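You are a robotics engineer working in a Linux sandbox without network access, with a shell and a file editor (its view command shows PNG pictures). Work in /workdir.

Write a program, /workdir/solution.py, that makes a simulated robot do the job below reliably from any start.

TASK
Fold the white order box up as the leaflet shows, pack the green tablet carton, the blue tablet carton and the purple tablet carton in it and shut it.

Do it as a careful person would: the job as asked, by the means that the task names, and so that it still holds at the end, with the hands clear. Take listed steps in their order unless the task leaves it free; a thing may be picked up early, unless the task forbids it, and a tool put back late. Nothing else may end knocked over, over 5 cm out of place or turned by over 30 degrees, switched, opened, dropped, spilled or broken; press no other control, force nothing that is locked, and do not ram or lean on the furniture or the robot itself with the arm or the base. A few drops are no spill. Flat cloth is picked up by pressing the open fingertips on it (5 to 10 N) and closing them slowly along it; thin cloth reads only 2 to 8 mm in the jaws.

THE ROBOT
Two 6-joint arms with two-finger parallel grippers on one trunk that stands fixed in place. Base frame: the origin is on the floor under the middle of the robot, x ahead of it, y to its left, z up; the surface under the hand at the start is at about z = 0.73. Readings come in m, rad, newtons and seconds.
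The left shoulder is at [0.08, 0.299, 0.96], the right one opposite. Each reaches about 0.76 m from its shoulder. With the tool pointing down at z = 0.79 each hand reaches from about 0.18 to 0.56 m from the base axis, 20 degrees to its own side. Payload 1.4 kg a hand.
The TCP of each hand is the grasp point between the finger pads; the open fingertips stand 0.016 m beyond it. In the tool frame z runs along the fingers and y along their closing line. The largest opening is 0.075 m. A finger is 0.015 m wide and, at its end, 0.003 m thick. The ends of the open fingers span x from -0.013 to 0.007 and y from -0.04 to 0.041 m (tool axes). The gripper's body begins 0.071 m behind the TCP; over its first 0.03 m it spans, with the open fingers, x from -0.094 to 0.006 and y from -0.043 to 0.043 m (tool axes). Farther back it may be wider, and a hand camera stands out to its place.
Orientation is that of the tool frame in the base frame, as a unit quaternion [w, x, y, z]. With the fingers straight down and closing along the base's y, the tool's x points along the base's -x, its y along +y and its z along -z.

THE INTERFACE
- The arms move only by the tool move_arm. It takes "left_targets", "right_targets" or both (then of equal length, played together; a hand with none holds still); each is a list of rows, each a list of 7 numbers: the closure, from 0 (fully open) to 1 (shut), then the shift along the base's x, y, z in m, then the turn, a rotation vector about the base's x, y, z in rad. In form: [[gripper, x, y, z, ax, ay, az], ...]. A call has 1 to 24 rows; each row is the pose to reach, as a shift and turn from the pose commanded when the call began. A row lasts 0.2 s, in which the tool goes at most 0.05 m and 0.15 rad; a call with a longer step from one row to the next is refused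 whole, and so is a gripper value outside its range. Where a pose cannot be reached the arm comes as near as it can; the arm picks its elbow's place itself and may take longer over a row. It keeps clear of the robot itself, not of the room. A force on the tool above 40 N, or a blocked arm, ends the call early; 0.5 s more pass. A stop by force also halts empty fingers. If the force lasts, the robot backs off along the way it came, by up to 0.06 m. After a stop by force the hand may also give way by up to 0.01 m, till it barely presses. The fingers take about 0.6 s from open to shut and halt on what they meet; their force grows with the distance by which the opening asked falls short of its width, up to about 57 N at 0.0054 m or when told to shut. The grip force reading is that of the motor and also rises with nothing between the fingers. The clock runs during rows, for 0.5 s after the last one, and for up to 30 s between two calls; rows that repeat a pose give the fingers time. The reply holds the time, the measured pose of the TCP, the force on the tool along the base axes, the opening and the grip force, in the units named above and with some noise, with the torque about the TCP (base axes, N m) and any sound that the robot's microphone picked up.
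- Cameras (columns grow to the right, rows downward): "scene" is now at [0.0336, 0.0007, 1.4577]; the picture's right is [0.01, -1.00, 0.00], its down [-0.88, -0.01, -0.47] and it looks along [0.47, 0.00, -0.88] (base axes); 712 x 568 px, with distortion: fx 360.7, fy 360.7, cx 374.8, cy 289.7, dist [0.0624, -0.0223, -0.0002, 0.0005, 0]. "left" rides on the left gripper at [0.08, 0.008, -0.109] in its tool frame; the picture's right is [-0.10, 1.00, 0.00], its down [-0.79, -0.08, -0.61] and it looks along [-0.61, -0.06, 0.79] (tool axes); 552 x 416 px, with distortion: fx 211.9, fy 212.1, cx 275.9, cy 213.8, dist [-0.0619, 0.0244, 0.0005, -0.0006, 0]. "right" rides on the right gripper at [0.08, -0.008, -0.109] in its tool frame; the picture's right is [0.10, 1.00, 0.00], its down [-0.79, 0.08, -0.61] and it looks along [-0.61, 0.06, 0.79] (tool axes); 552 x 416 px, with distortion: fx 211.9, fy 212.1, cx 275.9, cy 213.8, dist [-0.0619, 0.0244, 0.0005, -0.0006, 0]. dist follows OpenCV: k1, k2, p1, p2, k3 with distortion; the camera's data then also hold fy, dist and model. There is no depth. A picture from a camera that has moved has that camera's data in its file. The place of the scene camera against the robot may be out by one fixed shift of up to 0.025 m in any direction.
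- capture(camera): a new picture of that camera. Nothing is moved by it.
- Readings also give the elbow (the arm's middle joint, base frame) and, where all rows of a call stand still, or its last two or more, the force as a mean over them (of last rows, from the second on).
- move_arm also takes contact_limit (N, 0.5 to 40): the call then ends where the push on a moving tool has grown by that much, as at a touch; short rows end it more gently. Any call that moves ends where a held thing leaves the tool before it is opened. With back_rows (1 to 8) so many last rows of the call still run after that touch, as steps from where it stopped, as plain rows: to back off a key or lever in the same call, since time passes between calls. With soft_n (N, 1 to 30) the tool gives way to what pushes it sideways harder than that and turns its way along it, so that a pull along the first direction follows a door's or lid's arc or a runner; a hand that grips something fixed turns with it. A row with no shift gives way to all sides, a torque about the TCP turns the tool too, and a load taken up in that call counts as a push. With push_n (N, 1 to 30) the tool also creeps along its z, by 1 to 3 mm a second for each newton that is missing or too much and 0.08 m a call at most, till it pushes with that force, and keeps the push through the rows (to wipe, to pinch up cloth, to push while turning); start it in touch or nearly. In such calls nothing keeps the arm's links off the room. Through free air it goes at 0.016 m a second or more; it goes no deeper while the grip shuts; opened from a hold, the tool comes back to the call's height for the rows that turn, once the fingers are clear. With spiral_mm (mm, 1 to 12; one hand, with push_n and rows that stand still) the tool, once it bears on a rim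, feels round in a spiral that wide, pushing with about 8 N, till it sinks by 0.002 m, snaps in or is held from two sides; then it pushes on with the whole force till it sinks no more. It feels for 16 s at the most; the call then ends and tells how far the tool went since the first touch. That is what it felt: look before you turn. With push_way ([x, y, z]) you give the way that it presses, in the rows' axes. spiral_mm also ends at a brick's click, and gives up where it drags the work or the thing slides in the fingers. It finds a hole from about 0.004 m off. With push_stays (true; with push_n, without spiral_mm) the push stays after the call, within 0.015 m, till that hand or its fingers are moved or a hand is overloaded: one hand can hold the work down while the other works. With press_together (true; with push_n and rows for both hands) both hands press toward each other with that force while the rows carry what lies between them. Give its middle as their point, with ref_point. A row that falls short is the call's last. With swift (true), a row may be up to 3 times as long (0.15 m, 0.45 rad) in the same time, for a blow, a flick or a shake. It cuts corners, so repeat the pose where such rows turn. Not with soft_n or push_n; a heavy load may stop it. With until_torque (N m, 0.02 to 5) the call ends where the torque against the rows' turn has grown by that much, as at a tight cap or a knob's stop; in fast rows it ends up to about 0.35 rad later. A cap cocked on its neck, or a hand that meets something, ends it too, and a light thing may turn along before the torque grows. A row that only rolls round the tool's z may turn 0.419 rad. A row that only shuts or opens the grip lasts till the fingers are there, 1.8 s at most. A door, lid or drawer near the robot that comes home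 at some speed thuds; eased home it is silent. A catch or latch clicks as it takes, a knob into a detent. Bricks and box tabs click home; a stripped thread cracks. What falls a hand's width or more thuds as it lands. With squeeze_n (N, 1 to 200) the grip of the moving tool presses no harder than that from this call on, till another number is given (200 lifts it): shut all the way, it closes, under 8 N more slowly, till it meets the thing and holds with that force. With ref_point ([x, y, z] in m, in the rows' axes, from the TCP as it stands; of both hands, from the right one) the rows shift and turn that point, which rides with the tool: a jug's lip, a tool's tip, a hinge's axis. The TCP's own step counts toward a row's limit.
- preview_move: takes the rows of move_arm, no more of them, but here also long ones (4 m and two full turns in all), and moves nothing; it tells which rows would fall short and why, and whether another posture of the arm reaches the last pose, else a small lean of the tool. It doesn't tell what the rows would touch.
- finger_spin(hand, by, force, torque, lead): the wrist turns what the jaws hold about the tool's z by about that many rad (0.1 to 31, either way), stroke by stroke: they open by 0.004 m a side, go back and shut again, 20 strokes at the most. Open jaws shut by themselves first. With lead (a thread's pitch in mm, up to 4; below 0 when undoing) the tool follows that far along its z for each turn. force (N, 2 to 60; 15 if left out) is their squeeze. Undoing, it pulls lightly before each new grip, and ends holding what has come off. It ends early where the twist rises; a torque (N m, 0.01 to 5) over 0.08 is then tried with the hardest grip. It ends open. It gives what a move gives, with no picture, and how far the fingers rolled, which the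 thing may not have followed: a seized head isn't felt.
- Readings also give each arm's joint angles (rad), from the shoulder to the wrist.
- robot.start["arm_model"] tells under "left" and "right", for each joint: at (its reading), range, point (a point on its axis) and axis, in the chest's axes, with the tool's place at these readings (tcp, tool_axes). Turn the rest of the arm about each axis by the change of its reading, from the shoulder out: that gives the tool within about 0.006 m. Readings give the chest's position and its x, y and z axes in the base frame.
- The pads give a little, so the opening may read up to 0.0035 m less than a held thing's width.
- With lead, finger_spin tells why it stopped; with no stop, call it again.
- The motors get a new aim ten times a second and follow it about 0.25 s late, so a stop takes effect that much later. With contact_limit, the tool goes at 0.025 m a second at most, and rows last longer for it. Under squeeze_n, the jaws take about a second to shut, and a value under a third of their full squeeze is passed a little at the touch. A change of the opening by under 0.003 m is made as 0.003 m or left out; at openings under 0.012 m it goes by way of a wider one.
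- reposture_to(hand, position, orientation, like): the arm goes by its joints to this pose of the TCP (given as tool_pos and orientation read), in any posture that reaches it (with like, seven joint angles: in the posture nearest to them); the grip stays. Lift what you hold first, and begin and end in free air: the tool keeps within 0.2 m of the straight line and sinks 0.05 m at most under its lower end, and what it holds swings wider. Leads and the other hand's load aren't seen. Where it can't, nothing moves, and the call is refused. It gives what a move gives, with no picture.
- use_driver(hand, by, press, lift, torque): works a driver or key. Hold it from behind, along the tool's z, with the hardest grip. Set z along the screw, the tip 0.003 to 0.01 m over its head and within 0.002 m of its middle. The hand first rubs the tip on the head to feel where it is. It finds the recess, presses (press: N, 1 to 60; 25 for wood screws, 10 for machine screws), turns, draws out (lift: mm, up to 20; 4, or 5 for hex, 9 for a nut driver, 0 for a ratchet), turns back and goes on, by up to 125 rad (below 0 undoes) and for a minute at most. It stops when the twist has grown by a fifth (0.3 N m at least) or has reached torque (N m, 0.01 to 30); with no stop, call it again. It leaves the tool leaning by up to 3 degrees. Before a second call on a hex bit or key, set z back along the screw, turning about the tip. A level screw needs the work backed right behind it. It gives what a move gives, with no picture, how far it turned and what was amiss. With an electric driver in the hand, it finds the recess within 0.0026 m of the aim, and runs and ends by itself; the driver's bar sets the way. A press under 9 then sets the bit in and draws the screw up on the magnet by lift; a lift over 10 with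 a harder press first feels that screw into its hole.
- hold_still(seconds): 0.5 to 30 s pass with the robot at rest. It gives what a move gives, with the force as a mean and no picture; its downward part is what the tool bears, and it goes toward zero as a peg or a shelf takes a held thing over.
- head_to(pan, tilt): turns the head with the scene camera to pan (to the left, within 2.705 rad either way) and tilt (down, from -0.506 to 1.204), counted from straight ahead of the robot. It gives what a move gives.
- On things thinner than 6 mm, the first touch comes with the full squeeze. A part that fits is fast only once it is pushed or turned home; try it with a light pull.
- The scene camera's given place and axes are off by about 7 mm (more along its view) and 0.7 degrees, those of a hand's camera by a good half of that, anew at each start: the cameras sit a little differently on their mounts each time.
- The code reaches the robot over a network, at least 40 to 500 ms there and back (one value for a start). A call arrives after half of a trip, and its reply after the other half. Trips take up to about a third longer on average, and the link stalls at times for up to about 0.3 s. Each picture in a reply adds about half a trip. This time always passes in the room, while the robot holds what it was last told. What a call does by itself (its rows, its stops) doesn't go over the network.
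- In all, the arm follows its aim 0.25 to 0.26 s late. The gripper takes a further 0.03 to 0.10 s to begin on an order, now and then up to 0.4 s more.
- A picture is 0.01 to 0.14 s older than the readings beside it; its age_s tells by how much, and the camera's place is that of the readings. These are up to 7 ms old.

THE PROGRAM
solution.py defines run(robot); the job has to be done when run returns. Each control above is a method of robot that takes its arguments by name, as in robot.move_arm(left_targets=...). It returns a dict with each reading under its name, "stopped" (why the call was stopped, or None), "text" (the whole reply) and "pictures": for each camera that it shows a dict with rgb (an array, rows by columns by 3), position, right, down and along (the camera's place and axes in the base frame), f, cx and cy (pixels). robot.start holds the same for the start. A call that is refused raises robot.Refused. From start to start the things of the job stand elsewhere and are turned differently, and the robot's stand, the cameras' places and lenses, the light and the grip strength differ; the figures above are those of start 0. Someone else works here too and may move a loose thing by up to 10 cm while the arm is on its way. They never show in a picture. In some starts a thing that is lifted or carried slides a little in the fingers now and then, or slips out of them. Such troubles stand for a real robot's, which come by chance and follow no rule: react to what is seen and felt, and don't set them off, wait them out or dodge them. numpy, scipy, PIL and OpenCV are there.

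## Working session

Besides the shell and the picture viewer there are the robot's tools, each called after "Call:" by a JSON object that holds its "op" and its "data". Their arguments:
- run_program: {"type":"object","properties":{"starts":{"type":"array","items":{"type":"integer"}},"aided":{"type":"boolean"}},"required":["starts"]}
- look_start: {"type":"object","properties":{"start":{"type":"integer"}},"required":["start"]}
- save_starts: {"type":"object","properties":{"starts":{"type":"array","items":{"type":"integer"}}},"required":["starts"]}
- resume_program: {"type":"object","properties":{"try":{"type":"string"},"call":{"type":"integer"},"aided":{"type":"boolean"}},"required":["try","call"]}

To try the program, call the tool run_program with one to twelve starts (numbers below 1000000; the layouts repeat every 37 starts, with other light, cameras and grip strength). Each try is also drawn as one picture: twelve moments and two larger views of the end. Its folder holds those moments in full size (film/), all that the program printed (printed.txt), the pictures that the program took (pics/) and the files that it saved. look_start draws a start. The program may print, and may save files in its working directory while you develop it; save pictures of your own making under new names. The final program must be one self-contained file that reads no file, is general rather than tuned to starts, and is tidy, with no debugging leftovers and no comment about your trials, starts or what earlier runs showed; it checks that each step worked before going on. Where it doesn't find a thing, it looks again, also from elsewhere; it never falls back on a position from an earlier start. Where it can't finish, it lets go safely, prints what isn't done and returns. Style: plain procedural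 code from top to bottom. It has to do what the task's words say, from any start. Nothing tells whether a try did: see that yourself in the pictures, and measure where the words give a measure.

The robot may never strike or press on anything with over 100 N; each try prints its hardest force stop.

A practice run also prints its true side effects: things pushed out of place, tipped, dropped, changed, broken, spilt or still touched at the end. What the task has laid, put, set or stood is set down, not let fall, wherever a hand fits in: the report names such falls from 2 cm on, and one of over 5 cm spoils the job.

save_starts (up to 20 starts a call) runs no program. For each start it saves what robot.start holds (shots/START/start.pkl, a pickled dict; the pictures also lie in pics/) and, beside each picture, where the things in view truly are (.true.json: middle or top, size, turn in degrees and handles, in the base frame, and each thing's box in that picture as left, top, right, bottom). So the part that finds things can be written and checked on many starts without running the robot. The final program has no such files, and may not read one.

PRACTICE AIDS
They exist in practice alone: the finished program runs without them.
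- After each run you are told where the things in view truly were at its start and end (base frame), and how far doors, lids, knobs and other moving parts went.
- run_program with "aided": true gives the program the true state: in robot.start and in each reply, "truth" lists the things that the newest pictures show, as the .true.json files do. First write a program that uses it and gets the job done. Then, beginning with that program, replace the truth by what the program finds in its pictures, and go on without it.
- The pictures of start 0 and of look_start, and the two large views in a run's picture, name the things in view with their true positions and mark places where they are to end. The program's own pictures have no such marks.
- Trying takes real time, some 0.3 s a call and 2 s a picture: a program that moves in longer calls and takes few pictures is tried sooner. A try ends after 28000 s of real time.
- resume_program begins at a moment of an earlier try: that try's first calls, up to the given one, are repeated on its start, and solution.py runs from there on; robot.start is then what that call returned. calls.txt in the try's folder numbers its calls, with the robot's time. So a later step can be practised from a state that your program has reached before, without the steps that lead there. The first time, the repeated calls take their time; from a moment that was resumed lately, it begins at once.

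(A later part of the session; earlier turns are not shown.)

```bash
cd /workdir && wc -l c?.py dev.py && cat c1.py
```

```text
   289 c1.py
   385 c2.py
   158 c3.py
   415 c4.py
   525 c5.py
   313 c6.py
    66 dev.py
  2151 total
"""Fold the white order box, pack the three tablet cartons in it and shut it."""
import re
from contextlib import suppress
from types import SimpleNamespace

import cv2
import numpy as np
from scipy import ndimage, sparse
from scipy.sparse.csgraph import dijkstra
from scipy.spatial.transform import Rotation

S = SimpleNamespace()          # everything that the program knows at the moment
HANDS = ('left', 'right')
TABLE = 0.73
UP = np.array([0, 0, 1.0])


class Stuck(Exception):
    """The job can't go on; the text says what isn't done."""


class Halted(Exception):
    """A move ended before its last waypoint."""


class Moved(Exception):
    """A thing isn't where it was, so the plan has to be made anew."""


def sind(a):
    return np.sin(np.radians(a))


def cosd(a):
    return np.cos(np.radians(a))


def dot(a, b):
    return (a * b).sum(-1)


def turn(vector):
    return Rotation.from_rotvec(vector).as_matrix()


def turn_vector(R):
    return Rotation.from_matrix(R).as_rotvec()


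def about(axis, degrees):
    return turn(np.multiply.outer(np.radians(degrees), axis))


def wrap(degrees):
    return (degrees + 180) % 360 - 180


def other(hand):
    return HANDS[1 - HANDS.index(hand)]


# ---------------------------------------------------------------- the arms

SHOULDER = {'left': np.array([0.06, 0.3, 0.96]), 'right': np.array([0.06, -0.3, 0.96])}
UPPER_ARM, FOREARM, ELBOW_BEND, HAND_LINK = 0.264, np.hypot(0.06, 0.245), np.arctan2(0.06, 0.245), 0.074
WRIST = np.array([0.044, 0, 0.1662])       # from the wrist to the TCP, tool axes
TIP = np.array([0, 0, 0.016])
DOWN = np.diag([-1.0, 1, -1])
JOINT_LOW = np.array([-2.5, -1.536, 0.3, -1.536, -1.536, -2.06])
JOINT_HIGH = np.array([2.5, 2.06, 3.05, 1.536, 1.536, 2.06])
JOINT_STIFFNESS = np.array([80, 80, 80, 10, 10, 10.0])
FARTHEST_LEAD = 0.095                      # an arm that stays farther behind its command counts as blocked
OPEN = 75.0                                # jaw openings are in mm


def joints_for(hand, p, R):
    """The six joint angles that put the TCP at p, R (any number of poses at once)."""
    z = R[..., 2]
    wrist = p - R @ WRIST - SHOULDER[hand]
    swing = np.arctan2(wrist[..., 1], wrist[..., 0])
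    out = np.stack([np.cos(swing), np.sin(swing), 0 * swing], -1)
    pitch = np.arctan2(dot(z, out), z[..., 2]) % (2 * np.pi)
    axis = np.cos(pitch)[..., None] * out - np.sin(pitch)[..., None] * UP
    far = dot(wrist, out) - 0.02 - HAND_LINK * np.sin(pitch)
    high = wrist[..., 2] - HAND_LINK * np.cos(pitch)
    bend = np.arccos(np.clip((far ** 2 + high ** 2 - UPPER_ARM ** 2 - FOREARM ** 2) / (2 * UPPER_ARM * FOREARM), -1, 1))
    lift = np.arctan2(far, high) - np.arctan2(FOREARM * np.sin(bend), UPPER_ARM + FOREARM * np.cos(bend))
    elbow = bend + ELBOW_BEND
    sideways = -np.arcsin(np.clip(dot(z, np.cross(UP, out)), -1, 1))
    roll = np.arctan2(dot(R[..., 0], np.cross(z, axis)), dot(R[..., 0], axis))
    return np.stack([swing, lift, elbow, pitch - lift - elbow, sideways, roll], -1)


def pose_for(hand, q):
    """The TCP's position, axes and Jacobian at the joint angles q."""
    q = np.moveaxis(q, -1, 0)[..., None]
    out = np.concatenate([np.cos(q[0]), np.sin(q[0]), 0 * q[0]], -1)
    side = np.cross(UP, out)
    pitch = q[1] + q[2] + q[3]
    upper, fore, link, axis = (np.sin(a) * out + np.cos(a) * UP
                               for a in (q[1], q[1] + q[2] - ELBOW_BEND, pitch, pitch + np.pi / 2))
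    z = np.cos(q[4]) * link - np.sin(q[4]) * side
    x = np.cos(q[5]) * axis + np.sin(q[5]) * np.cross(z, axis)
    R = np.stack([x, np.cross(z, x), z], -1)
    points = SHOULDER[hand] + np.cumsum([0 * out, 0.02 * out, UPPER_ARM * upper, FOREARM * fore, HAND_LINK * link, 0 * out], 0)
    p = points[5] + R @ WRIST
    axes = np.array([UP + 0 * out, side, side, side, axis, z])
    return p, R, np.moveaxis(np.concatenate([np.cross(axes, p - points), axes], -1), 0, -1)


def give(hand, q, load):
    """How far the soft joints yield when the tool pushes with the load (force and torque)."""
    return (load[..., None] * pose_for(hand, q)[2]).sum(-2) / JOINT_STIFFNESS


def joint_margin(q):
    return np.minimum((q - JOINT_LOW) * [1, 1, 0.25, 1, 1, 1], JOINT_HIGH - q).min(-1)


def spheres(hand, p, R, jaws=OPEN):
    """Centres and radii of spheres that cover the fingers (the first six), the hand and the forearm."""
    y = jaws / 2000
    own = [(x, s * (y + dy), z, r) for x, dy, z, r in
           ((-0.001, 0.002, 0.009, 0.008), (-0.012, 0.005, -0.015, 0.016), (-0.028, 0.004, -0.05, 0.028)) for s in (1, -1)]
    own += [(x, s * 0.02, -0.09, 0.032) for x in (-0.068, -0.02) for s in (1, -1)]
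    own = np.array(own + [(-0.044, 0, -0.125, 0.036), (-0.044, 0, -0.166, 0.04), (0.085, 0, -0.118, 0.032), (0.035, 0, -0.115, 0.022)])
    centres = p[..., None, :] + np.einsum('...ij,kj->...ki', R, own[:, :3])
    q = joints_for(hand, p, R)
    out = np.stack([np.cos(q[..., 0]), np.sin(q[..., 0]), 0 * q[..., 0]], -1)
    pitch = q[..., 1:4].sum(-1)
    link, axis, fore = (np.sin(a)[..., None] * out + np.cos(a)[..., None] * UP
                        for a in (pitch, pitch + np.pi / 2, q[..., 1] + q[..., 2] - ELBOW_BEND))
    wrist = centres[..., 11, :]
    arm = [wrist - 0.04 * axis] + [wrist - HAND_LINK * link - back * fore for back in (0, 0.06, 0.12, 0.18)]
    return np.concatenate([centres, np.stack(arm, -2)], -2), np.r_[own[:, 3], 0.038, 0.042, 0.04, 0.04, 0.04]


def gap(first, second):
    (a, ra), (b, rb) = first, second
    return (np.linalg.norm(a[..., :, None, :] - b[..., None, :, :], axis=-1) - ra[:, None] - rb).min((-1, -2))


def read_pose(hand):
    R = Rotation.from_quat(np.roll(S.reply[hand + '_orientation'], -1)).as_matrix()
    return np.array(S.reply[hand + '_tool_pos']), R


def read_joints(hand):
    return joints_for(hand, *read_pose(hand))


def joint_error(hand):
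    """How far the joints truly are from their readings, as far as the pictures have told."""
    return S.mean[ARM[hand]].reshape(2, 6).sum(0)


def pose(hand):
    return pose_for(hand, read_joints(hand) + joint_error(hand))[:2]


def opening(hand):
    return S.reply[hand + '_grip_width'] * 1000


def waypoint(point, R, jaws, force=(0, 0, 0), at=TIP):
    """The tool's point `at` is to be at `point` and to push with `force` there."""
    lever = R @ at
    return SimpleNamespace(p=point - lever, R=R, jaws=jaws, load=np.r_[force, np.cross(lever, force)])


def changed(w, **new):
    return SimpleNamespace(**{**vars(w), **new})


def forget_aim(hand):
    S.last_q[hand] = read_joints(hand)
    p, R = pose(hand)
    S.aim[hand] = changed(S.aim[hand], p=p, R=R, load=np.zeros(6))


def steps_between(a, b, count):
    swing = turn_vector(b.R @ a.R.T)
    return [changed(b, p=a.p + (b.p - a.p) * k, R=turn(swing * k) @ a.R, load=a.load + (b.load - a.load) * k)
            for k in np.arange(1, count + 1) / count]


def step_count(a, b, step, swing, push=np.inf):
    load = np.linalg.norm((b.load - a.load) * [1, 1, 0.6, 10, 10, 10])
    return 1 + int(max(np.linalg.norm(b.p - a.p) / step, np.linalg.norm(turn_vector(b.R @ a.R.T)) / swing, load / push))


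def lag(hand):
    """How far the joints stay behind their commands through sag and friction."""
    return S.lag[hand][:, 0] + S.lag[hand][:, 1] * S.heading[hand]


def command_for(hand, w):
    """The pose to ask for so that the soft joints bring the tool to w and push as w says."""
    q = joints_for(hand, w.p, w.R) - joint_error(hand)
    S.heading[hand] = np.clip(S.heading[hand] + (q - S.last_q[hand]) / 0.001, -1, 1)
    S.last_q[hand] = q
    lead = give(hand, q, w.load)
    lead *= FARTHEST_LEAD / max(np.linalg.norm(pose_for(hand, q)[2][:3] @ lead), FARTHEST_LEAD)
    p, R = pose_for(hand, np.clip(q + lag(hand) + lead, JOINT_LOW + 0.005, JOINT_HIGH - 0.005))[:2]
    return changed(w, p=p, R=R, aim=w)


def learn_lag(hand, before):
    """After a free move: update each joint's sag and friction from how far it stayed behind."""
    q, asked = read_joints(hand), joints_for(hand, *S.sent[hand])
    for j, heading in enumerate(S.heading[hand]):
        P = S.lag_cov[hand][j] = S.lag_cov[hand][j] + np.diag([0.0015, 0.001]) ** 2
        if abs(heading) > 0.99 and ((q[j] - before[j]) * heading > 0.002 or (S.last_q[hand][j] - q[j]) * heading > 0):
            H = np.array([1, heading])
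            gain = P @ H / (H @ P @ H + 0.002 ** 2)
            S.lag[hand][j] = np.clip(S.lag[hand][j] + gain * (asked[j] - q[j] - H @ S.lag[hand][j]), [-0.025, 0], [0.025, 0.035])
            S.lag_cov[hand][j] = P - np.outer(gain, H @ P)


def rows_for(hand, path, step, swing):
    """The poses to ask for on the way through the waypoints; each knows the waypoints that are still to come."""
    aim, rows = S.aim[hand], [changed(S.aim[hand], p=S.sent[hand][0], R=S.sent[hand][1])]
    for i, target in enumerate(path):
        for w in steps_between(aim, target, step_count(aim, target, step, swing, 4)):
            asked = changed(command_for(hand, w), to_come=path[i:])
            rows += steps_between(rows[-1], asked, step_count(rows[-1], asked, 0.048, 0.145))
        aim = target
    return rows[1:]


def go(hand, *path, step=0.025, swing=0.1, free=False, **options):
    """Lead a hand through the waypoints; `free` says that it touches nothing and may fall short on the way."""
    before, rows, breaks = read_joints(hand), rows_for(hand, path, step, swing), 0
    while rows:
        call, (p, R) = rows[:24], S.sent[hand]
        targets = [np.r_[np.clip(1 - w.jaws / OPEN, 0, 1), w.p - p, turn_vector(w.R @ R.T)].tolist() for w in call]
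        S.reply = S.robot.move_arm(**{hand + '_targets': targets}, **options)
        S.clicks += S.reply['text'].count('click')
        stop, short = S.reply['stopped'], re.search(r'out of reach.*?row (\d+).*?short by ([\d.]+) m', S.reply['text'])
        count = int(short[1]) if short else len(call)          # a row that falls short is the call's last
        last = call[count - 1]
        S.sent[hand], S.aim[hand] = (last.p, last.R), last.aim
        if stop:
            holding, breaks = S.aim[other(hand)], breaks + 1
            for each in HANDS:
                S.sent[each] = read_pose(each)
                forget_aim(each)
            if 'left the tool' not in stop or last.jaws <= 0 or breaks > 3:
                raise Halted(stop)
            # Card that only lay between the open jaws has slid on: both hands take up their work again.
            if holding.load.any():
                go(other(hand), holding)
            rows = rows_for(hand, rows[int(re.search(r'\d+', stop)[0]) - 1].to_come, step, swing)
        elif short and float(short[2]) > 0.002:
            S.sent[hand], breaks = pose_for(hand, read_joints(hand) + lag(hand))[:2], breaks + 1
            forget_aim(hand)
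            if not free or breaks > 3:
                raise Halted('out of reach')
            rows = rows_for(hand, last.to_come[1:], step, swing)
        else:
            rows = rows[count:]
    if free and not breaks and read_joints(hand)[2] > 0.8 and np.linalg.norm(S.reply[hand + '_contact_force']) < 6.5:
        learn_lag(hand, before)


def wait(seconds=0.5):
    S.reply = S.robot.hold_still(seconds=seconds)
    S.clicks += S.reply['text'].count('click')


def settle(hand, tolerance=0.0015):
    """Take out what the joints' friction left of the last free move."""
    for _ in range(2):
        if np.linalg.norm(pose(hand)[0] - S.aim[hand].p) > tolerance:
            S.last_q[hand] = read_joints(hand)
            go(hand, S.aim[hand], free=True)


def raised(w, height, **new):
    return changed(w, p=w.p + height * UP, load=np.zeros(6), **new)


def come_down(hand, *path):
    """A free move that ends close over something: the last stretch is slow, so that a touch is soft."""
    go(hand, *path[:-1], raised(path[-1], 0.016), free=True)
    settle(hand, 0.004)
    go(hand, path[-1], step=0.007, free=True)
```

```bash
cd /workdir && cat c3.py c4.py
```

```text
# ---------------------------------------------------------------- the cartons in a picture

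# The colours of the cartons' bands, the table and the box's inside against the white of a label (logs of red, green and blue).
BANDS = {'green': (-0.78, -0.32, -0.61), 'blue': (-0.8, -0.53, -0.21), 'purple': (-0.4, -0.8, -0.57)}
BEIGE, SHADED_CARD = (-0.28, -0.34, -0.49), (-0.5, -0.5, -0.53)
CARTON_TOP = 0.017


def tone(log_rgb):
    """A colour with most of its brightness taken out."""
    return np.float32(log_rgb - 0.75 * np.mean(log_rgb, -1, keepdims=True))


def carton_pattern(name, ground, window, degrees, slant, step):
    """How the carton shows on the plane of its top (half band, half label, with its sides), and which part counts."""
    pattern, mask = np.array(ground), False
    for depth, colour in ((1, (-0.6, -0.62, -0.66)), (0.5, np.add(BANDS[name], -0.4)), (0, None)):
        x, y = np.moveaxis(((window - depth * slant) @ about(UP, degrees))[..., :2] * 1000, -1, 0)
        within = np.minimum(36 - abs(x), 20 - abs(y))
        on, band = (np.clip(0.5 + mm / step / 1000, 0, 1)[..., None] for mm in (within, y))
        pattern = (1 - on) * pattern + on * (colour if depth else band * BANDS[name])
        mask = mask | (within > -7 + 4 * depth)
    return tone(pattern), np.float32(mask)


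def in_box_frame(place):
    """A place (x, y, turn) as seen from the box, in mm and degrees."""
    return np.r_[(place[:2] - S.mean[:2]) @ about(UP, S.mean[2])[:2, :2] * 1000, wrap(place[2] - S.mean[2])]


def over_box(place):
    x, y, _ = in_box_frame(place)
    return abs(x) < 90 and -100 < y < 200


def match_carton(view, name, centre, reach, turns, step):
    """How well, and where near the centre (x, y, turn), the picture shows the carton."""
    top = ground_grid(centre, reach + 0.06, step) + CARTON_TOP * UP
    image = sample(tone(np.log(view.rgb)), project(view, top))
    window = ground_grid((0, 0), 0.06, step)
    edge = len(window) // 2
    slant = np.clip((view.at - np.r_[centre[:2], 0]) / (view.at[2] - TABLE), -1.3, 1.3) * CARTON_TOP
    ground = SHADED_CARD if reach < 0.05 and over_box(centre) else BEIGE
    best = (-1, centre)
    for degrees in centre[2] + np.array(turns):
        pattern, mask = carton_pattern(name, ground, window, degrees, slant, step)
        pattern = (pattern - pattern[mask > 0].mean(0)) * mask[..., None]
        sums = cv2.filter2D(image, -1, mask)
        spread = cv2.filter2D(dot(image, image), -1, mask) - dot(sums, sums) / mask.sum()
        scores = 2 * cv2.matchTemplate(image, pattern, cv2.TM_CCORR) / (spread[edge:-edge, edge:-edge] + np.square(pattern).sum())
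        i, j = np.unravel_index(scores.argmax(), scores.shape)
        if scores[i, j] > best[0]:
            best = (scores[i, j], np.r_[top[i + edge, j + edge, :2], degrees])
    return best


def band_shows(view, name, place):
    """Whether a band of the carton's colour lies at the place, with its label beside it and an end either way."""
    patch = ground_grid((0, 0), 0.004, 0.002).reshape(-1, 3) + (CARTON_TOP - TABLE) * UP
    band, *round_it = (sample(np.log(view.rgb), project(view, on_box(place, x, y, 0) + patch * [long, 1, 1] @ about(UP, place[2]).T)).mean(0)
                       for x, y, long in ((0, 10, 7), (0, -10, 7), (52, 10, 1), (-52, 10, 1)))
    hue, contrast = BANDS[name] - np.mean(BANDS[name]), band - round_it
    hue, contrast = hue / np.linalg.norm(hue), contrast - contrast.mean(1, keepdims=True)
    return (contrast @ hue).min() > 0.1 and contrast[0] @ hue > 0.85 * np.linalg.norm(contrast[0])


def find_carton(view, name, place, reach, swing=180):
    """The carton's place (x, y, turn) within a reach and a swing of the given one, or None."""
    least = 0.65 if reach > 0.05 else 0.5
    for reach, swing, degrees, step in ((reach, swing, 15, 0.004), (0.024, swing, 10, 0.003), (0.005, 7, 2, 0.001)):
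        score, place = match_carton(view, name, place, reach, range(-swing, swing + 1, degrees), step)
    S.quality = score  #dev
    return place if score > least and band_shows(view, name, place) else None


# ---------------------------------------------------------------- the table and what stands on it

CELL = 0.01
GROUND = ground_grid((0.35, 0), 0.75, CELL)
HEIGHTS = np.arange(30) * CELL
TALLEST = 0.145                   # how tall a thing is taken to be if no table shows behind it


def cell_of(points):
    return (points[..., :2] - GROUND[0, 0, :2]) / CELL


def look_up(field, points):
    """The value of a map of the table (or of the room over it) at the points."""
    cells = np.concatenate([cell_of(points), (points[..., 2:3] - TABLE) / CELL][:field.ndim - 1], -1)
    return ndimage.map_coordinates(field, np.moveaxis(cells, -1, 0), order=1, mode='nearest')


def hull(cells):
    return cv2.fillConvexPoly(np.zeros(cells.shape, np.uint8), cv2.convexHull(np.argwhere(cells.T)), 1) > 0


def grown(cells, by):
    return ndimage.distance_transform_edt(~cells) <= by / CELL


def covered_by(outlines):
    cells = np.zeros(GROUND.shape[:2], np.uint8)
    for corners in outlines:
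        cv2.fillPoly(cells, [np.int32(cell_of(corners)[:, ::-1] * 16)], 1, shift=4)
    return cells > 0


def carton_corners(place):
    return np.array([on_box(place, x, y, 0) for x, y in ((36, 20), (-36, 20), (-36, -20), (36, -20))])


def survey(view, earlier=None):
    """Map from a picture how far each place is from the table's edge, and from what may stand on the table.

    With an earlier map, that one is added to: wherever either picture shows the table behind a place, nothing stands there.
    """
    known = grown(covered_by(panel_corners(S.mean[BOX])), 0.015)
    for place in S.cartons.values():
        known |= grown(covered_by([carton_corners(place)]), 0.02)
    uv = project(view, GROUND)
    colour = sample(np.log(cv2.blur(view.rgb, (3, 3))), uv)
    warm = colour[..., 0] - colour[..., 2]
    near = grown(known, 0.05) & ~known & visible(view, GROUND)
    off = colour - np.median(colour[near & (warm > np.percentile(warm[near], 85) - 0.06)], 0)
    lighter, tinted = off.mean(-1), np.linalg.norm(off - off.mean(-1, keepdims=True), axis=-1)
    seamless = cv2.morphologyEx(view.light, cv2.MORPH_CLOSE, np.ones((5, 5)))
    rough = sample(cv2.morphologyEx(seamless, cv2.MORPH_GRADIENT, np.ones((5, 5))), uv)
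    beige = visible(view, GROUND) & (tinted < 0.055) & (abs(lighter + 0.15) < 0.6)
    parts = ndimage.label(ndimage.binary_opening(beige & (rough < 0.15) | known, np.ones((3, 3))))[0]
    table = np.isin(parts, parts[known & (parts > 0)]) & ~known
    table = ndimage.binary_closing(table | known & hull(table & near), np.ones((2, 2)))
    foot = view.at * [1, 1, 0]
    along_rays = np.array([look_up(np.float32(table), foot + (GROUND - foot) * share) > 0.5 for share in np.arange(0.5, 1, 0.02)])
    things = ndimage.binary_opening(~table & ~known & hull(table) & along_rays.any(0), np.ones((2, 2)))
    hidden = np.stack([look_up(np.float32(table | known), foot + (GROUND - foot) / (1 - z / (view.at[2] - TABLE))) < 0.5
                       for z in HEIGHTS], -1)
    solid = things[..., None] & np.logical_and.accumulate(hidden, -1) & (HEIGHTS < TALLEST)
    gaudy = ~table & ~known & ((lighter > 0.03) | (tinted > 0.3)) & (GROUND[..., 0] > 0.25)
    solid[..., :4] |= ndimage.binary_opening(gaudy, np.ones((3, 3)))[..., None]
    if earlier:
        table = table | earlier.table
        solid = solid & np.logical_and.accumulate(earlier.hidden, -1) | earlier.solid & np.logical_and.accumulate(hidden, -1)
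        hidden &= earlier.hidden
    S.map = SimpleNamespace(table=table, solid=solid, hidden=hidden)
    S.room = np.float32(ndimage.distance_transform_edt(~solid) - 0.5) * CELL
    S.footing = np.float32(ndimage.distance_transform_edt(table) - ndimage.distance_transform_edt(~table)) * CELL - CELL / 2


def carton_distance(points):
    """How far the points are from the nearest carton that lies on the table."""
    distance = np.full(points.shape[:-1], 1.0)
    for place in S.cartons.values():
        beyond = abs((points - on_box(place, 0, 0, 0)) @ about(UP, place[2])) - [0.036, 0.02, CARTON_TOP]
        distance = np.minimum(distance, np.linalg.norm(np.maximum(beyond, 0), axis=-1) + np.minimum(beyond[..., :2].max(-1), 0))
    return distance


# ---------------------------------------------------------------- getting about

ORIGIN = np.zeros(3)
REST = {hand: np.array([1.25 * s, -0.1, 1.85, 1.3, 0, 0]) for hand, s in zip(HANDS, (1, -1))}
ENOUGH, AMPLE = 0.1, 0.24         # comfort, counted like a joint's distance from its limit in rad


def tool_axes(z, x):
    x = x - z * dot(x, z)[..., None]
    x = x / np.linalg.norm(x, axis=-1, keepdims=True)
    return np.stack([x, np.cross(z, x), z], -1)


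def from_plate(centres, radii):
    """How far spheres keep from the plate that the arms stand on."""
    return (np.stack([centres[..., 0] - 0.17, centres[..., 2] - 0.89, abs(centres[..., 1]) - 0.44]) - radii).max(0)


def comfort(hand, p, R, load):
    """The least room that the joints and the arm have along each of many paths (rows of poses)."""
    q = joints_for(hand, p, R)
    least = joint_margin(q).min(-1)
    rows = least > 0.05
    least[~rows] -= 1
    p, R, q, load = p[rows], R[rows], q[rows], np.broadcast_to(load, q.shape)[rows]
    centres, radii = spheres(hand, p, R, 60)
    room = np.minimum(from_plate(centres, radii), look_up(S.room, centres) - radii) - 0.012
    room = np.minimum(room, 2 * (carton_distance(centres) - radii)).min(-1)
    room = np.minimum(room, (centres[..., 2] - radii - TABLE - 0.01)[..., 6:].min(-1))
    footing = look_up(S.footing, centres[..., :2, :]).min(-1) + (load[..., 2] > -5)
    # Under a hard press, a light push to the side comes out right only across the arm's plane.
    across = abs(load[..., 1] * np.cos(q[..., 0]) - load[..., 0] * np.sin(q[..., 0]))
    feel = np.where((load[..., 2] < -16) & load[..., :2].any(-1), 0.01 + 0.04 * across, 1)
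    spare = np.min([5 * room, 5 * footing, feel, joint_margin(q + give(hand, q, load))], 0)
    least[rows] = np.minimum(least[rows], ENOUGH + spare.min(-1))
    return least


def ease(paths, places):
    """The comfort of the hands' paths, laid out round the origin, when moved to each of the places (x, y, turn)."""
    places = np.reshape(places, (-1, 3))
    T = about(UP, places[:, 2])[:, None]
    least = np.full(len(places), 1.0)
    for hand, path in paths.items():
        rows = least > 0.05
        p, R, load = (np.array([getattr(w, part) for w in path]) for part in ('p', 'R', 'load'))
        p = (T[rows] @ p[..., None])[..., 0] + places[rows, None] * [1, 1, 0]
        load = (T[rows, None] @ load.reshape(-1, 2, 3, 1)).reshape(*p.shape[:2], 6)
        least[rows] = np.minimum(least[rows], comfort(hand, p, T[rows] @ R, load))
    return least


def box_points(box):
    """Points all over the box's panels."""
    corners = panel_corners(box)
    return np.vstack([c.mean(0) + (np.vstack([c, (c + np.roll(c, 1, 0)) / 2]) - c.mean(0)) * share for c in corners for share in (1, 0.5)])


def joint_route(hand, *stops):
    """The TCP's poses on the way through the stops, which are joint angles."""
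    q = np.vstack([np.linspace(a, b, 2 + int(abs(b - a).max() / 0.13))[1:] for a, b in zip(stops, stops[1:])])
    return pose_for(hand, np.vstack([stops[0], q]))[:2]


def travel(hand, goal):
    """Bring a free hand to the goal by the lowest route that keeps clear of everything."""
    def lifted(w, height):
        w = raised(w, max(0, height - (w.p + w.R @ TIP)[2]))
        nearer = w.p + np.outer(np.arange(0, 0.3, 0.02), (SHOULDER[hand] - w.p) * [1, 1, 0])
        q = joints_for(hand, nearer, w.R[None])
        return np.clip(q[np.argmax(np.minimum(joint_margin(q), 0.1))], JOINT_LOW + 0.06, JOINT_HIGH - 0.06)

    def room_on(route):
        centres, radii = spheres(hand, *route)
        box = box_points(S.mean[BOX])
        return min((look_up(S.room, centres) - radii).min(), from_plate(centres, radii).min() + 0.02,
                   gap((centres, radii), spheres(other(hand), *pose(other(hand)))).min(),
                   gap((centres, radii), (box, np.zeros(len(box)))).min(), 0.025)

    if step_count(S.aim[hand], goal, 0.04, 0.3) > 1:
        ends = [(lifted(S.aim[hand], height), lifted(goal, height)) for height in (0.82, 0.86, 0.9, 0.94)]
        routes = [joint_route(hand, a, b) for a, b in ends]
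        routes += [joint_route(hand, a, np.r_[a[0], REST[hand][1:]], np.r_[b[0], REST[hand][1:]], b) for a, b in ends[::2]]
        rooms = np.array([room_on(route) for route in routes])
        path = [changed(raised(goal, 0), p=p, R=R) for p, R in zip(*routes[np.argmax(rooms > rooms.max() - 0.004)])]
        if rooms.max() < 0.01: note('tight travel', hand, rooms.round(3))  #dev
        go(hand, changed(path[0], jaws=S.aim[hand].jaws), *path[1:], goal, step=0.04, swing=0.14, free=True, squeeze_n=200)
    else:
        go(hand, goal, free=True, squeeze_n=200)
    if np.linalg.norm(pose(hand)[0] - goal.p) > 0.04:
        raise Halted


def at_rest(hand):
    return abs(read_joints(hand) - REST[hand]).max() < 0.25


def rest(*hands):
    for hand in hands:
        if not at_rest(hand):
            travel(hand, waypoint(*pose_for(hand, REST[hand])[:2], OPEN, at=ORIGIN))


def let_go(hand):
    """After a halt: set a held carton down, open the jaws and draw the hand back along its fingers."""
    for attempt in range(4):
        try:
            forget_aim(hand)
            if S.aim[hand].jaws == 0 and opening(hand) > 30 and attempt == 0:
                go(hand, raised(S.aim[hand], TABLE + TIP[2] + 0.01 - S.aim[hand].p[2]), step=0.008)
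                forget_aim(hand)
            here = changed(S.aim[hand], jaws=min(opening(hand) + 25, OPEN) if opening(hand) > 1.5 else 0)
            go(hand, here, here, changed(here, p=here.p + 0.015 * UP - 0.035 * here.R[:, 2]), squeeze_n=200)
            return
        except Halted:
            pass


def let_go_of_all():
    for hand in sorted(HANDS, key=lambda hand: abs(S.aim[hand].load[2])):
        if not at_rest(hand):
            let_go(hand)
    loosen(0.01, 3)


def side_views():
    """Pictures of the table from the scene camera and then from the hands, one after the other."""
    rest(*HANDS)
    yield picture('scene')
    for hand in HANDS:
        for share in (1, 0.3, -0.4):
            travel(hand, waypoint(*pose_for(hand, REST[hand] * [share, 1, 1, 1, 1, 1])[:2], OPEN, at=ORIGIN))
            yield picture(hand)
        rest(hand)


def find_box():
    """Look for the box all over the table."""
    for view in side_views():
        expect(slice(0, 3), S.mean[:3], [0.3, 0.3, 180])
        view = look(view, reach=0.32, turns=range(-180, 180, 4))
        if view:
            return view
    raise Stuck("the box can't be seen")


def see_box(hand, unsure=None):
    """Look at the box with a hand's camera; a poor view will do once the box has been found in place from elsewhere."""
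    before = S.mean[:3].copy()
    if not look(picture(hand), unsure, least=0.33 if S.confirmed else 0.5):
        find_box()
        S.confirmed = apart(before, S.mean) < 0.015
        raise Moved
    S.confirmed = False


def approach(hand, goal, unsure=None):
    """Bring a hand near the box and make sure that the box is still there."""
    before = S.mean[:3].copy()
    travel(hand, goal)
    see_box(hand, unsure)
    if apart(before, S.mean) > 0.03:
        raise Moved


def crease_frame(box, crease, way, facing):
    """A vertical plane across a crease: its origin, the way outward, and the way to the hand's camera."""
    out = about(UP, box[2]) @ np.array([*way, 0])
    return SimpleNamespace(origin=on_box(box, *crease, 0), out=out, along=facing * np.cross(UP, out))


def straddle(frame, r, z, tilt, jaws, finger=0, force=(0, 0), bears=None, squeeze=0):
    """The jaws across a crease, with one fingertip (1 outer, -1 inner) r mm outward and z mm over the table.

    A positive tilt leans the hand inward. The force (outward, up) acts on that fingertip, or at `bears`
    between the two; the jaws are told to shut by `squeeze` mm more than they can.
    """
    R = tool_axes(sind(tilt) * frame.out - cosd(tilt) * UP, frame.along)
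    half = R[:, 1] * np.sign(R[:, 1] @ frame.out) * jaws / 2000
    middle = frame.origin + (r * frame.out + z * UP) / 1000 - finger * half
    lever = (finger if bears is None else bears) * half
    return waypoint(middle + lever, R, jaws - squeeze, force[0] * frame.out + force[1] * UP, TIP + lever @ R)


def fingertip(hand, frame, finger):
    """Where one fingertip is in a crease's plane (mm outward, mm up)."""
    p, R = pose(hand)
    tip = p + R @ TIP + finger * R[:, 1] * np.sign(R[:, 1] @ frame.out) * opening(hand) / 2000 - frame.origin
    return np.array([tip @ frame.out, tip[2]]) * 1000


def grip(hand, w, force):
    """Shut the jaws at the waypoint and tell how far apart they stay."""
    go(hand, changed(w, jaws=0), squeeze_n=force)
    wait(1)
    note('grip', round(opening(hand), 1))  #dev
    return opening(hand)


# ---------------------------------------------------------------- dragging a thing with a fingertip

def leaning_axes(hand, points):
    """The hand's axes for pressing on the points; it leans the more the farther they are."""
    back = (SHOULDER[hand] - points) * [1, 1, 0]
    far = np.linalg.norm(back, axis=-1, keepdims=True)
    lean = np.interp(far, (0.38, 0.53, 0.66), (0, 30, 50))
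    return tool_axes(-sind(lean) * back / far - cosd(lean) * UP, np.cross(UP, back) * np.sign(SHOULDER[hand][1]))


def drag_ease(hand, points, R=None):
    """How well the hand presses on each of the points, or on one point with each of the axes R."""
    R = (leaning_axes(hand, points) if R is None else R)[:, None].repeat(2, 1)
    return comfort(hand, points[..., None, :] + [[0, 0, 0], [0, 0, 0.06]] - R @ TIP, R, np.array([0, 0, -6.0, 0, 0, 0]))


def over_point(hand, point):
    return waypoint(point + 0.07 * UP, leaning_axes(hand, point), OPEN)


def drag(hand, points, axes):
    """Press the shut fingers on the first point and draw what lies under them through the others."""
    first, last = waypoint(points[0], axes[0], 0), waypoint(points[-1], axes[-1], 0)
    come_down(hand, *[raised(first, 0.07)] * 2, raised(first, 0.008))
    ahead = np.gradient(points, axis=0)
    pulls = 3.5 * ahead / (np.linalg.norm(ahead, axis=1, keepdims=True) + 1e-9)
    pulls[-1] = 0
    go(hand, first, waypoint(points[0], first.R, 0, -6 * UP),
       *[waypoint(point, R, 0, pull - 6 * UP) for point, R, pull in zip(points, axes, pulls)], step=0.01)
    go(hand, last, raised(last, 0.07))


# ---------------------------------------------------------------- bringing the box to where a job can be done

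WALLS = {'right side': ((86.5, 0), (1, 0)), 'left side': ((-86.5, 0), (-1, 0)), 'front wall': ((0, -53), (0, -1))}
BALANCE = (0, 44, 3)       # the point by which the flat blank is dragged


def wall_grip(box, name, facing, z, jaws, r=0):
    return straddle(crease_frame(box, *WALLS[name], facing), r, z, 0, jaws)


def grip_outline(hand, name, facing):
    return {hand: [wall_grip(ORIGIN, name, facing, z, 45) for z in (17, 60)]}


def from_here(places):
    """A planned row of places, made to begin where the box truly is."""
    return places + np.linspace(1, 0, len(places))[:, None] * (S.mean[:3] - places[0])


def slide_box(hand, name, facing, places=None):
    """Take the box by a standing wall, which sets that wall upright, and slide it through the places."""
    lean, z = 20 * cosd(angle(name)), 29 if S.packed else 17
    approach(hand, wall_grip(S.mean[BOX], name, facing, 60, OPEN, lean))
    box = S.mean[:3].copy()
    places = [box] if places is None else from_here(places)
    come_down(hand, wall_grip(box, name, facing, 60, 45, lean), wall_grip(box, name, facing, z, 45, lean))
    held = 1 < grip(hand, wall_grip(box, name, facing, z, 0), 40) < 14
    if held:
        box = places[-1]
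        go(hand, *[wall_grip(place, name, facing, z + 1, 0) for place in places], wall_grip(box, name, facing, z, 0), step=0.015)
    go(hand, *[wall_grip(box, name, facing, z, 45, lean)] * 3, wall_grip(box, name, facing, 60, 45, lean),
       wall_grip(box, name, facing, 60, OPEN, lean), squeeze_n=200)
    expect(slice(0, 3), box, [0.006, 0.006, 3])
    if held and 'front' not in S.done:
        expect(FOLD[name], 82, 2)
        S.done.add('upright ' + name)
    see_box(hand)


def drag_box(hand, places):
    approach(hand, over_point(hand, on_box(places[0], *BALANCE)))
    points = np.array([on_box(place, *BALANCE) for place in from_here(places)])
    drag(hand, points, leaning_axes(hand, points))
    go(hand, changed(S.aim[hand], jaws=OPEN))
    expect(slice(0, 3), places[-1], [0.015, 0.015, 8])
    see_box(hand)


def spread_out(points, places):
    """Points given for the box at the origin, with the box at each of the places."""
    return points @ about(UP, -places[:, 2]) + places[:, None] * [1, 1, 0]


def from_edge(places):
    """How much farther from the table's edge the box would lie at each place than it has to."""
    spine = spread_out(np.array([on_box(ORIGIN, 0, y, 0) for y in (0, 70, 150)]), places)
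    return (look_up(S.footing, spine) - [0.035, 0.035, -0.035]).min(1)


def lying_ease(places):
    """How well the box would lie at each place: on the table and clear of other things."""
    points = box_points(np.r_[ORIGIN, S.mean[3:17]])
    points = spread_out(points[np.unique((points[:, :2] / 0.02).round(), axis=0, return_index=True)[1]], places)
    room = np.minimum(np.minimum(look_up(S.room, points), carton_distance(points)) - 0.01, points[..., 0] - 0.12).min(1)
    return ENOUGH + 5 * np.minimum(room, from_edge(places))


def way(job, action, arguments, paths, turn=None):
    """One way of doing a job: what to call, the hands' paths round the box, and about how the box has to be turned."""
    return SimpleNamespace(job=job, action=action, arguments=arguments, paths=paths, turn=turn, tries=0)


def way_ease(way, places):
    value = np.zeros(len(places))
    rows = abs(wrap(places[:, 2] - way.turn)) < 35 if way.turn is not None else value == 0
    value[rows] = ease(way.paths, places[rows])
    return value


def lack(value):
    return np.where(value > ENOUGH, np.maximum(AMPLE - value, 0) / (AMPLE - ENOUGH), np.inf)


def first_leg(ways):
    """The first leg of the cheapest trip to a place where one of the ways is open.

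    Gives how to hold the box and the places to lead it through, or None if it had best stay.
    """
    axes = [at + 0.02 * np.arange(min(int((low - at) / 0.02), 0) - 1, max(int((high - at) / 0.02), 0) + 2)
            for at, low, high in zip(S.mean, (0.24, -0.3), (0.6, 0.3))]
    grid = np.stack(np.meshgrid(*axes, S.mean[2] + np.arange(0, 360, 15), indexing='ij'), -1)
    places, number = grid.reshape(-1, 3), np.arange(grid.size // 3).reshape(grid.shape[:3])
    start = abs(places - S.mean[:3]).sum(1).argmin()
    lying = lying_ease(places)
    lying += np.maximum(ENOUGH + 0.05 - lying[start], 0) * (np.linalg.norm((places - S.mean[:3])[:, :2], axis=1) < 0.09)
    allowed = np.intersect1d(np.flatnonzero(lying > ENOUGH), number[1:-1, 1:-1])

    holds = [(hand, name, facing) for hand in HANDS for name in WALLS if angle(name) > 50 and (name in S.done or 'front' in S.done)
             for facing in (1, -1) if name == 'front wall' or angle('back wall') < 40] + [(hand, None, None) for hand in HANDS if not S.packed]
    edges = []
    for layer, (hand, name, facing) in enumerate(holds, 1):
        cost = np.full(len(places), np.inf)
        value = (ease(grip_outline(hand, name, facing), places[allowed]) if name else
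                 drag_ease(hand, spread_out(on_box(ORIGIN, *BALANCE)[None], places[allowed])[:, 0]))
        cost[allowed] = (0.4 if name else 1) * (1 + 2 * lack(value + 0.02) + 2 * lack(lying[allowed]))
        held, offset = np.flatnonzero(cost < np.inf), layer * len(places)
        edges += [(held, held + offset, cost[held] + (14 if name else 30)), (held + offset, held, cost[held])]
        for step in np.argwhere(np.ones((3, 3, 3))) - 1:
            if step.any() and (name or not step[2]):
                beside = np.roll(number, step, (0, 1, 2)).ravel()[held]
                edges.append((held + offset, beside + offset, cost[beside] * np.linalg.norm(step)))
    source, target, cost = map(np.concatenate, zip(*edges))
    size = (len(holds) + 1) * len(places)
    graph = sparse.csr_matrix((cost[cost < np.inf], (source[cost < np.inf], target[cost < np.inf])), (size, size))
    cost, previous = dijkstra(graph, indices=start, return_predecessors=True)

    ends = np.flatnonzero(cost[:len(places)] < np.inf)
    lacks = {}
    for way in ways:
        lacks[way.job] = np.minimum(lacks.get(way.job, np.inf), lack(way_ease(way, places[ends])) + 0.3 * way.tries)
    lacks = np.array(list(lacks.values()))
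    total = cost[ends] + 40 * lacks.min(0) + 8 * lack(lying[ends]) + np.minimum(40 * lacks, 22).sum(0) - np.minimum(40 * lacks.min(0), 22)
    total += 3000 * np.maximum(-from_edge(places[ends]), 0)
    if total.min() == np.inf:
        raise Stuck('there is no room for the ' + ways[0].job)
    route = [ends[total.argmin()]]
    while route[0] != start:
        route.insert(0, previous[route[0]])
    note('plan', ways[0].job, round(total.min()), places[route[-1]].round(2), 'legs', sum(n < len(places) for n in route) - 1)  #dev
    if len(route) > 1:
        leg = places[np.array(route[1:[node < len(places) for node in route].index(True, 1)]) % len(places)]
        leg[:, 2] = np.unwrap(leg[:, 2], period=360)
        for _ in range(2):
            leg[1:-1] = (leg[:-2] + 2 * leg[1:-1] + leg[2:]) / 4
        return holds[route[1] // len(places) - 1], leg


def bring(ways):
    """Give the best of the ways if the box lies well for it; else move the box one leg on and raise Moved."""
    place = S.mean[None, :3]
    values = np.array([way_ease(way, place)[0] for way in ways])
    lacks = lack(values) + [0.3 * way.tries for way in ways]
    leg = first_leg(ways) if lacks.min() > 0.35 or from_edge(place) < 0 else None
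    if not leg:
        best = ways[np.argmin(lacks - 0.1 * values)]
        note('way', best.arguments, way_ease(best, place).round(2))  #dev
        return best
    (hand, name, facing), places = leg
    note('leg', hand, name and name + '.', facing, places[-1].round(2))  #dev
    rest(other(hand))
    if name:
        slide_box(hand, name, facing, places)
    else:
        drag_box(hand, places)
    raise Moved


def keep_trying(step, tries, complaint):
    """Repeat a step until it tells that its job is done."""
    for _ in range(tries):
        try:
            if step():
                return
        except Moved:
            pass
        except Halted:
            let_go_of_all()
    raise Stuck(complaint)


def work_through(ways, what):
    """Do each of the jobs that the ways stand for, until it is seen to be done."""
    def step():
        if not jobs <= S.done:
            way = bring([way for way in ways if way.job not in S.done])
            way.tries += 1
            rest(*[hand for hand in HANDS if hand not in way.paths])
            if way.action(*way.arguments):
                S.done.add(way.job)
        return jobs <= S.done

    jobs = {way.job for way in ways}
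    keep_trying(step, 10 + 6 * len(jobs), f"the {what} didn't stay folded")
```

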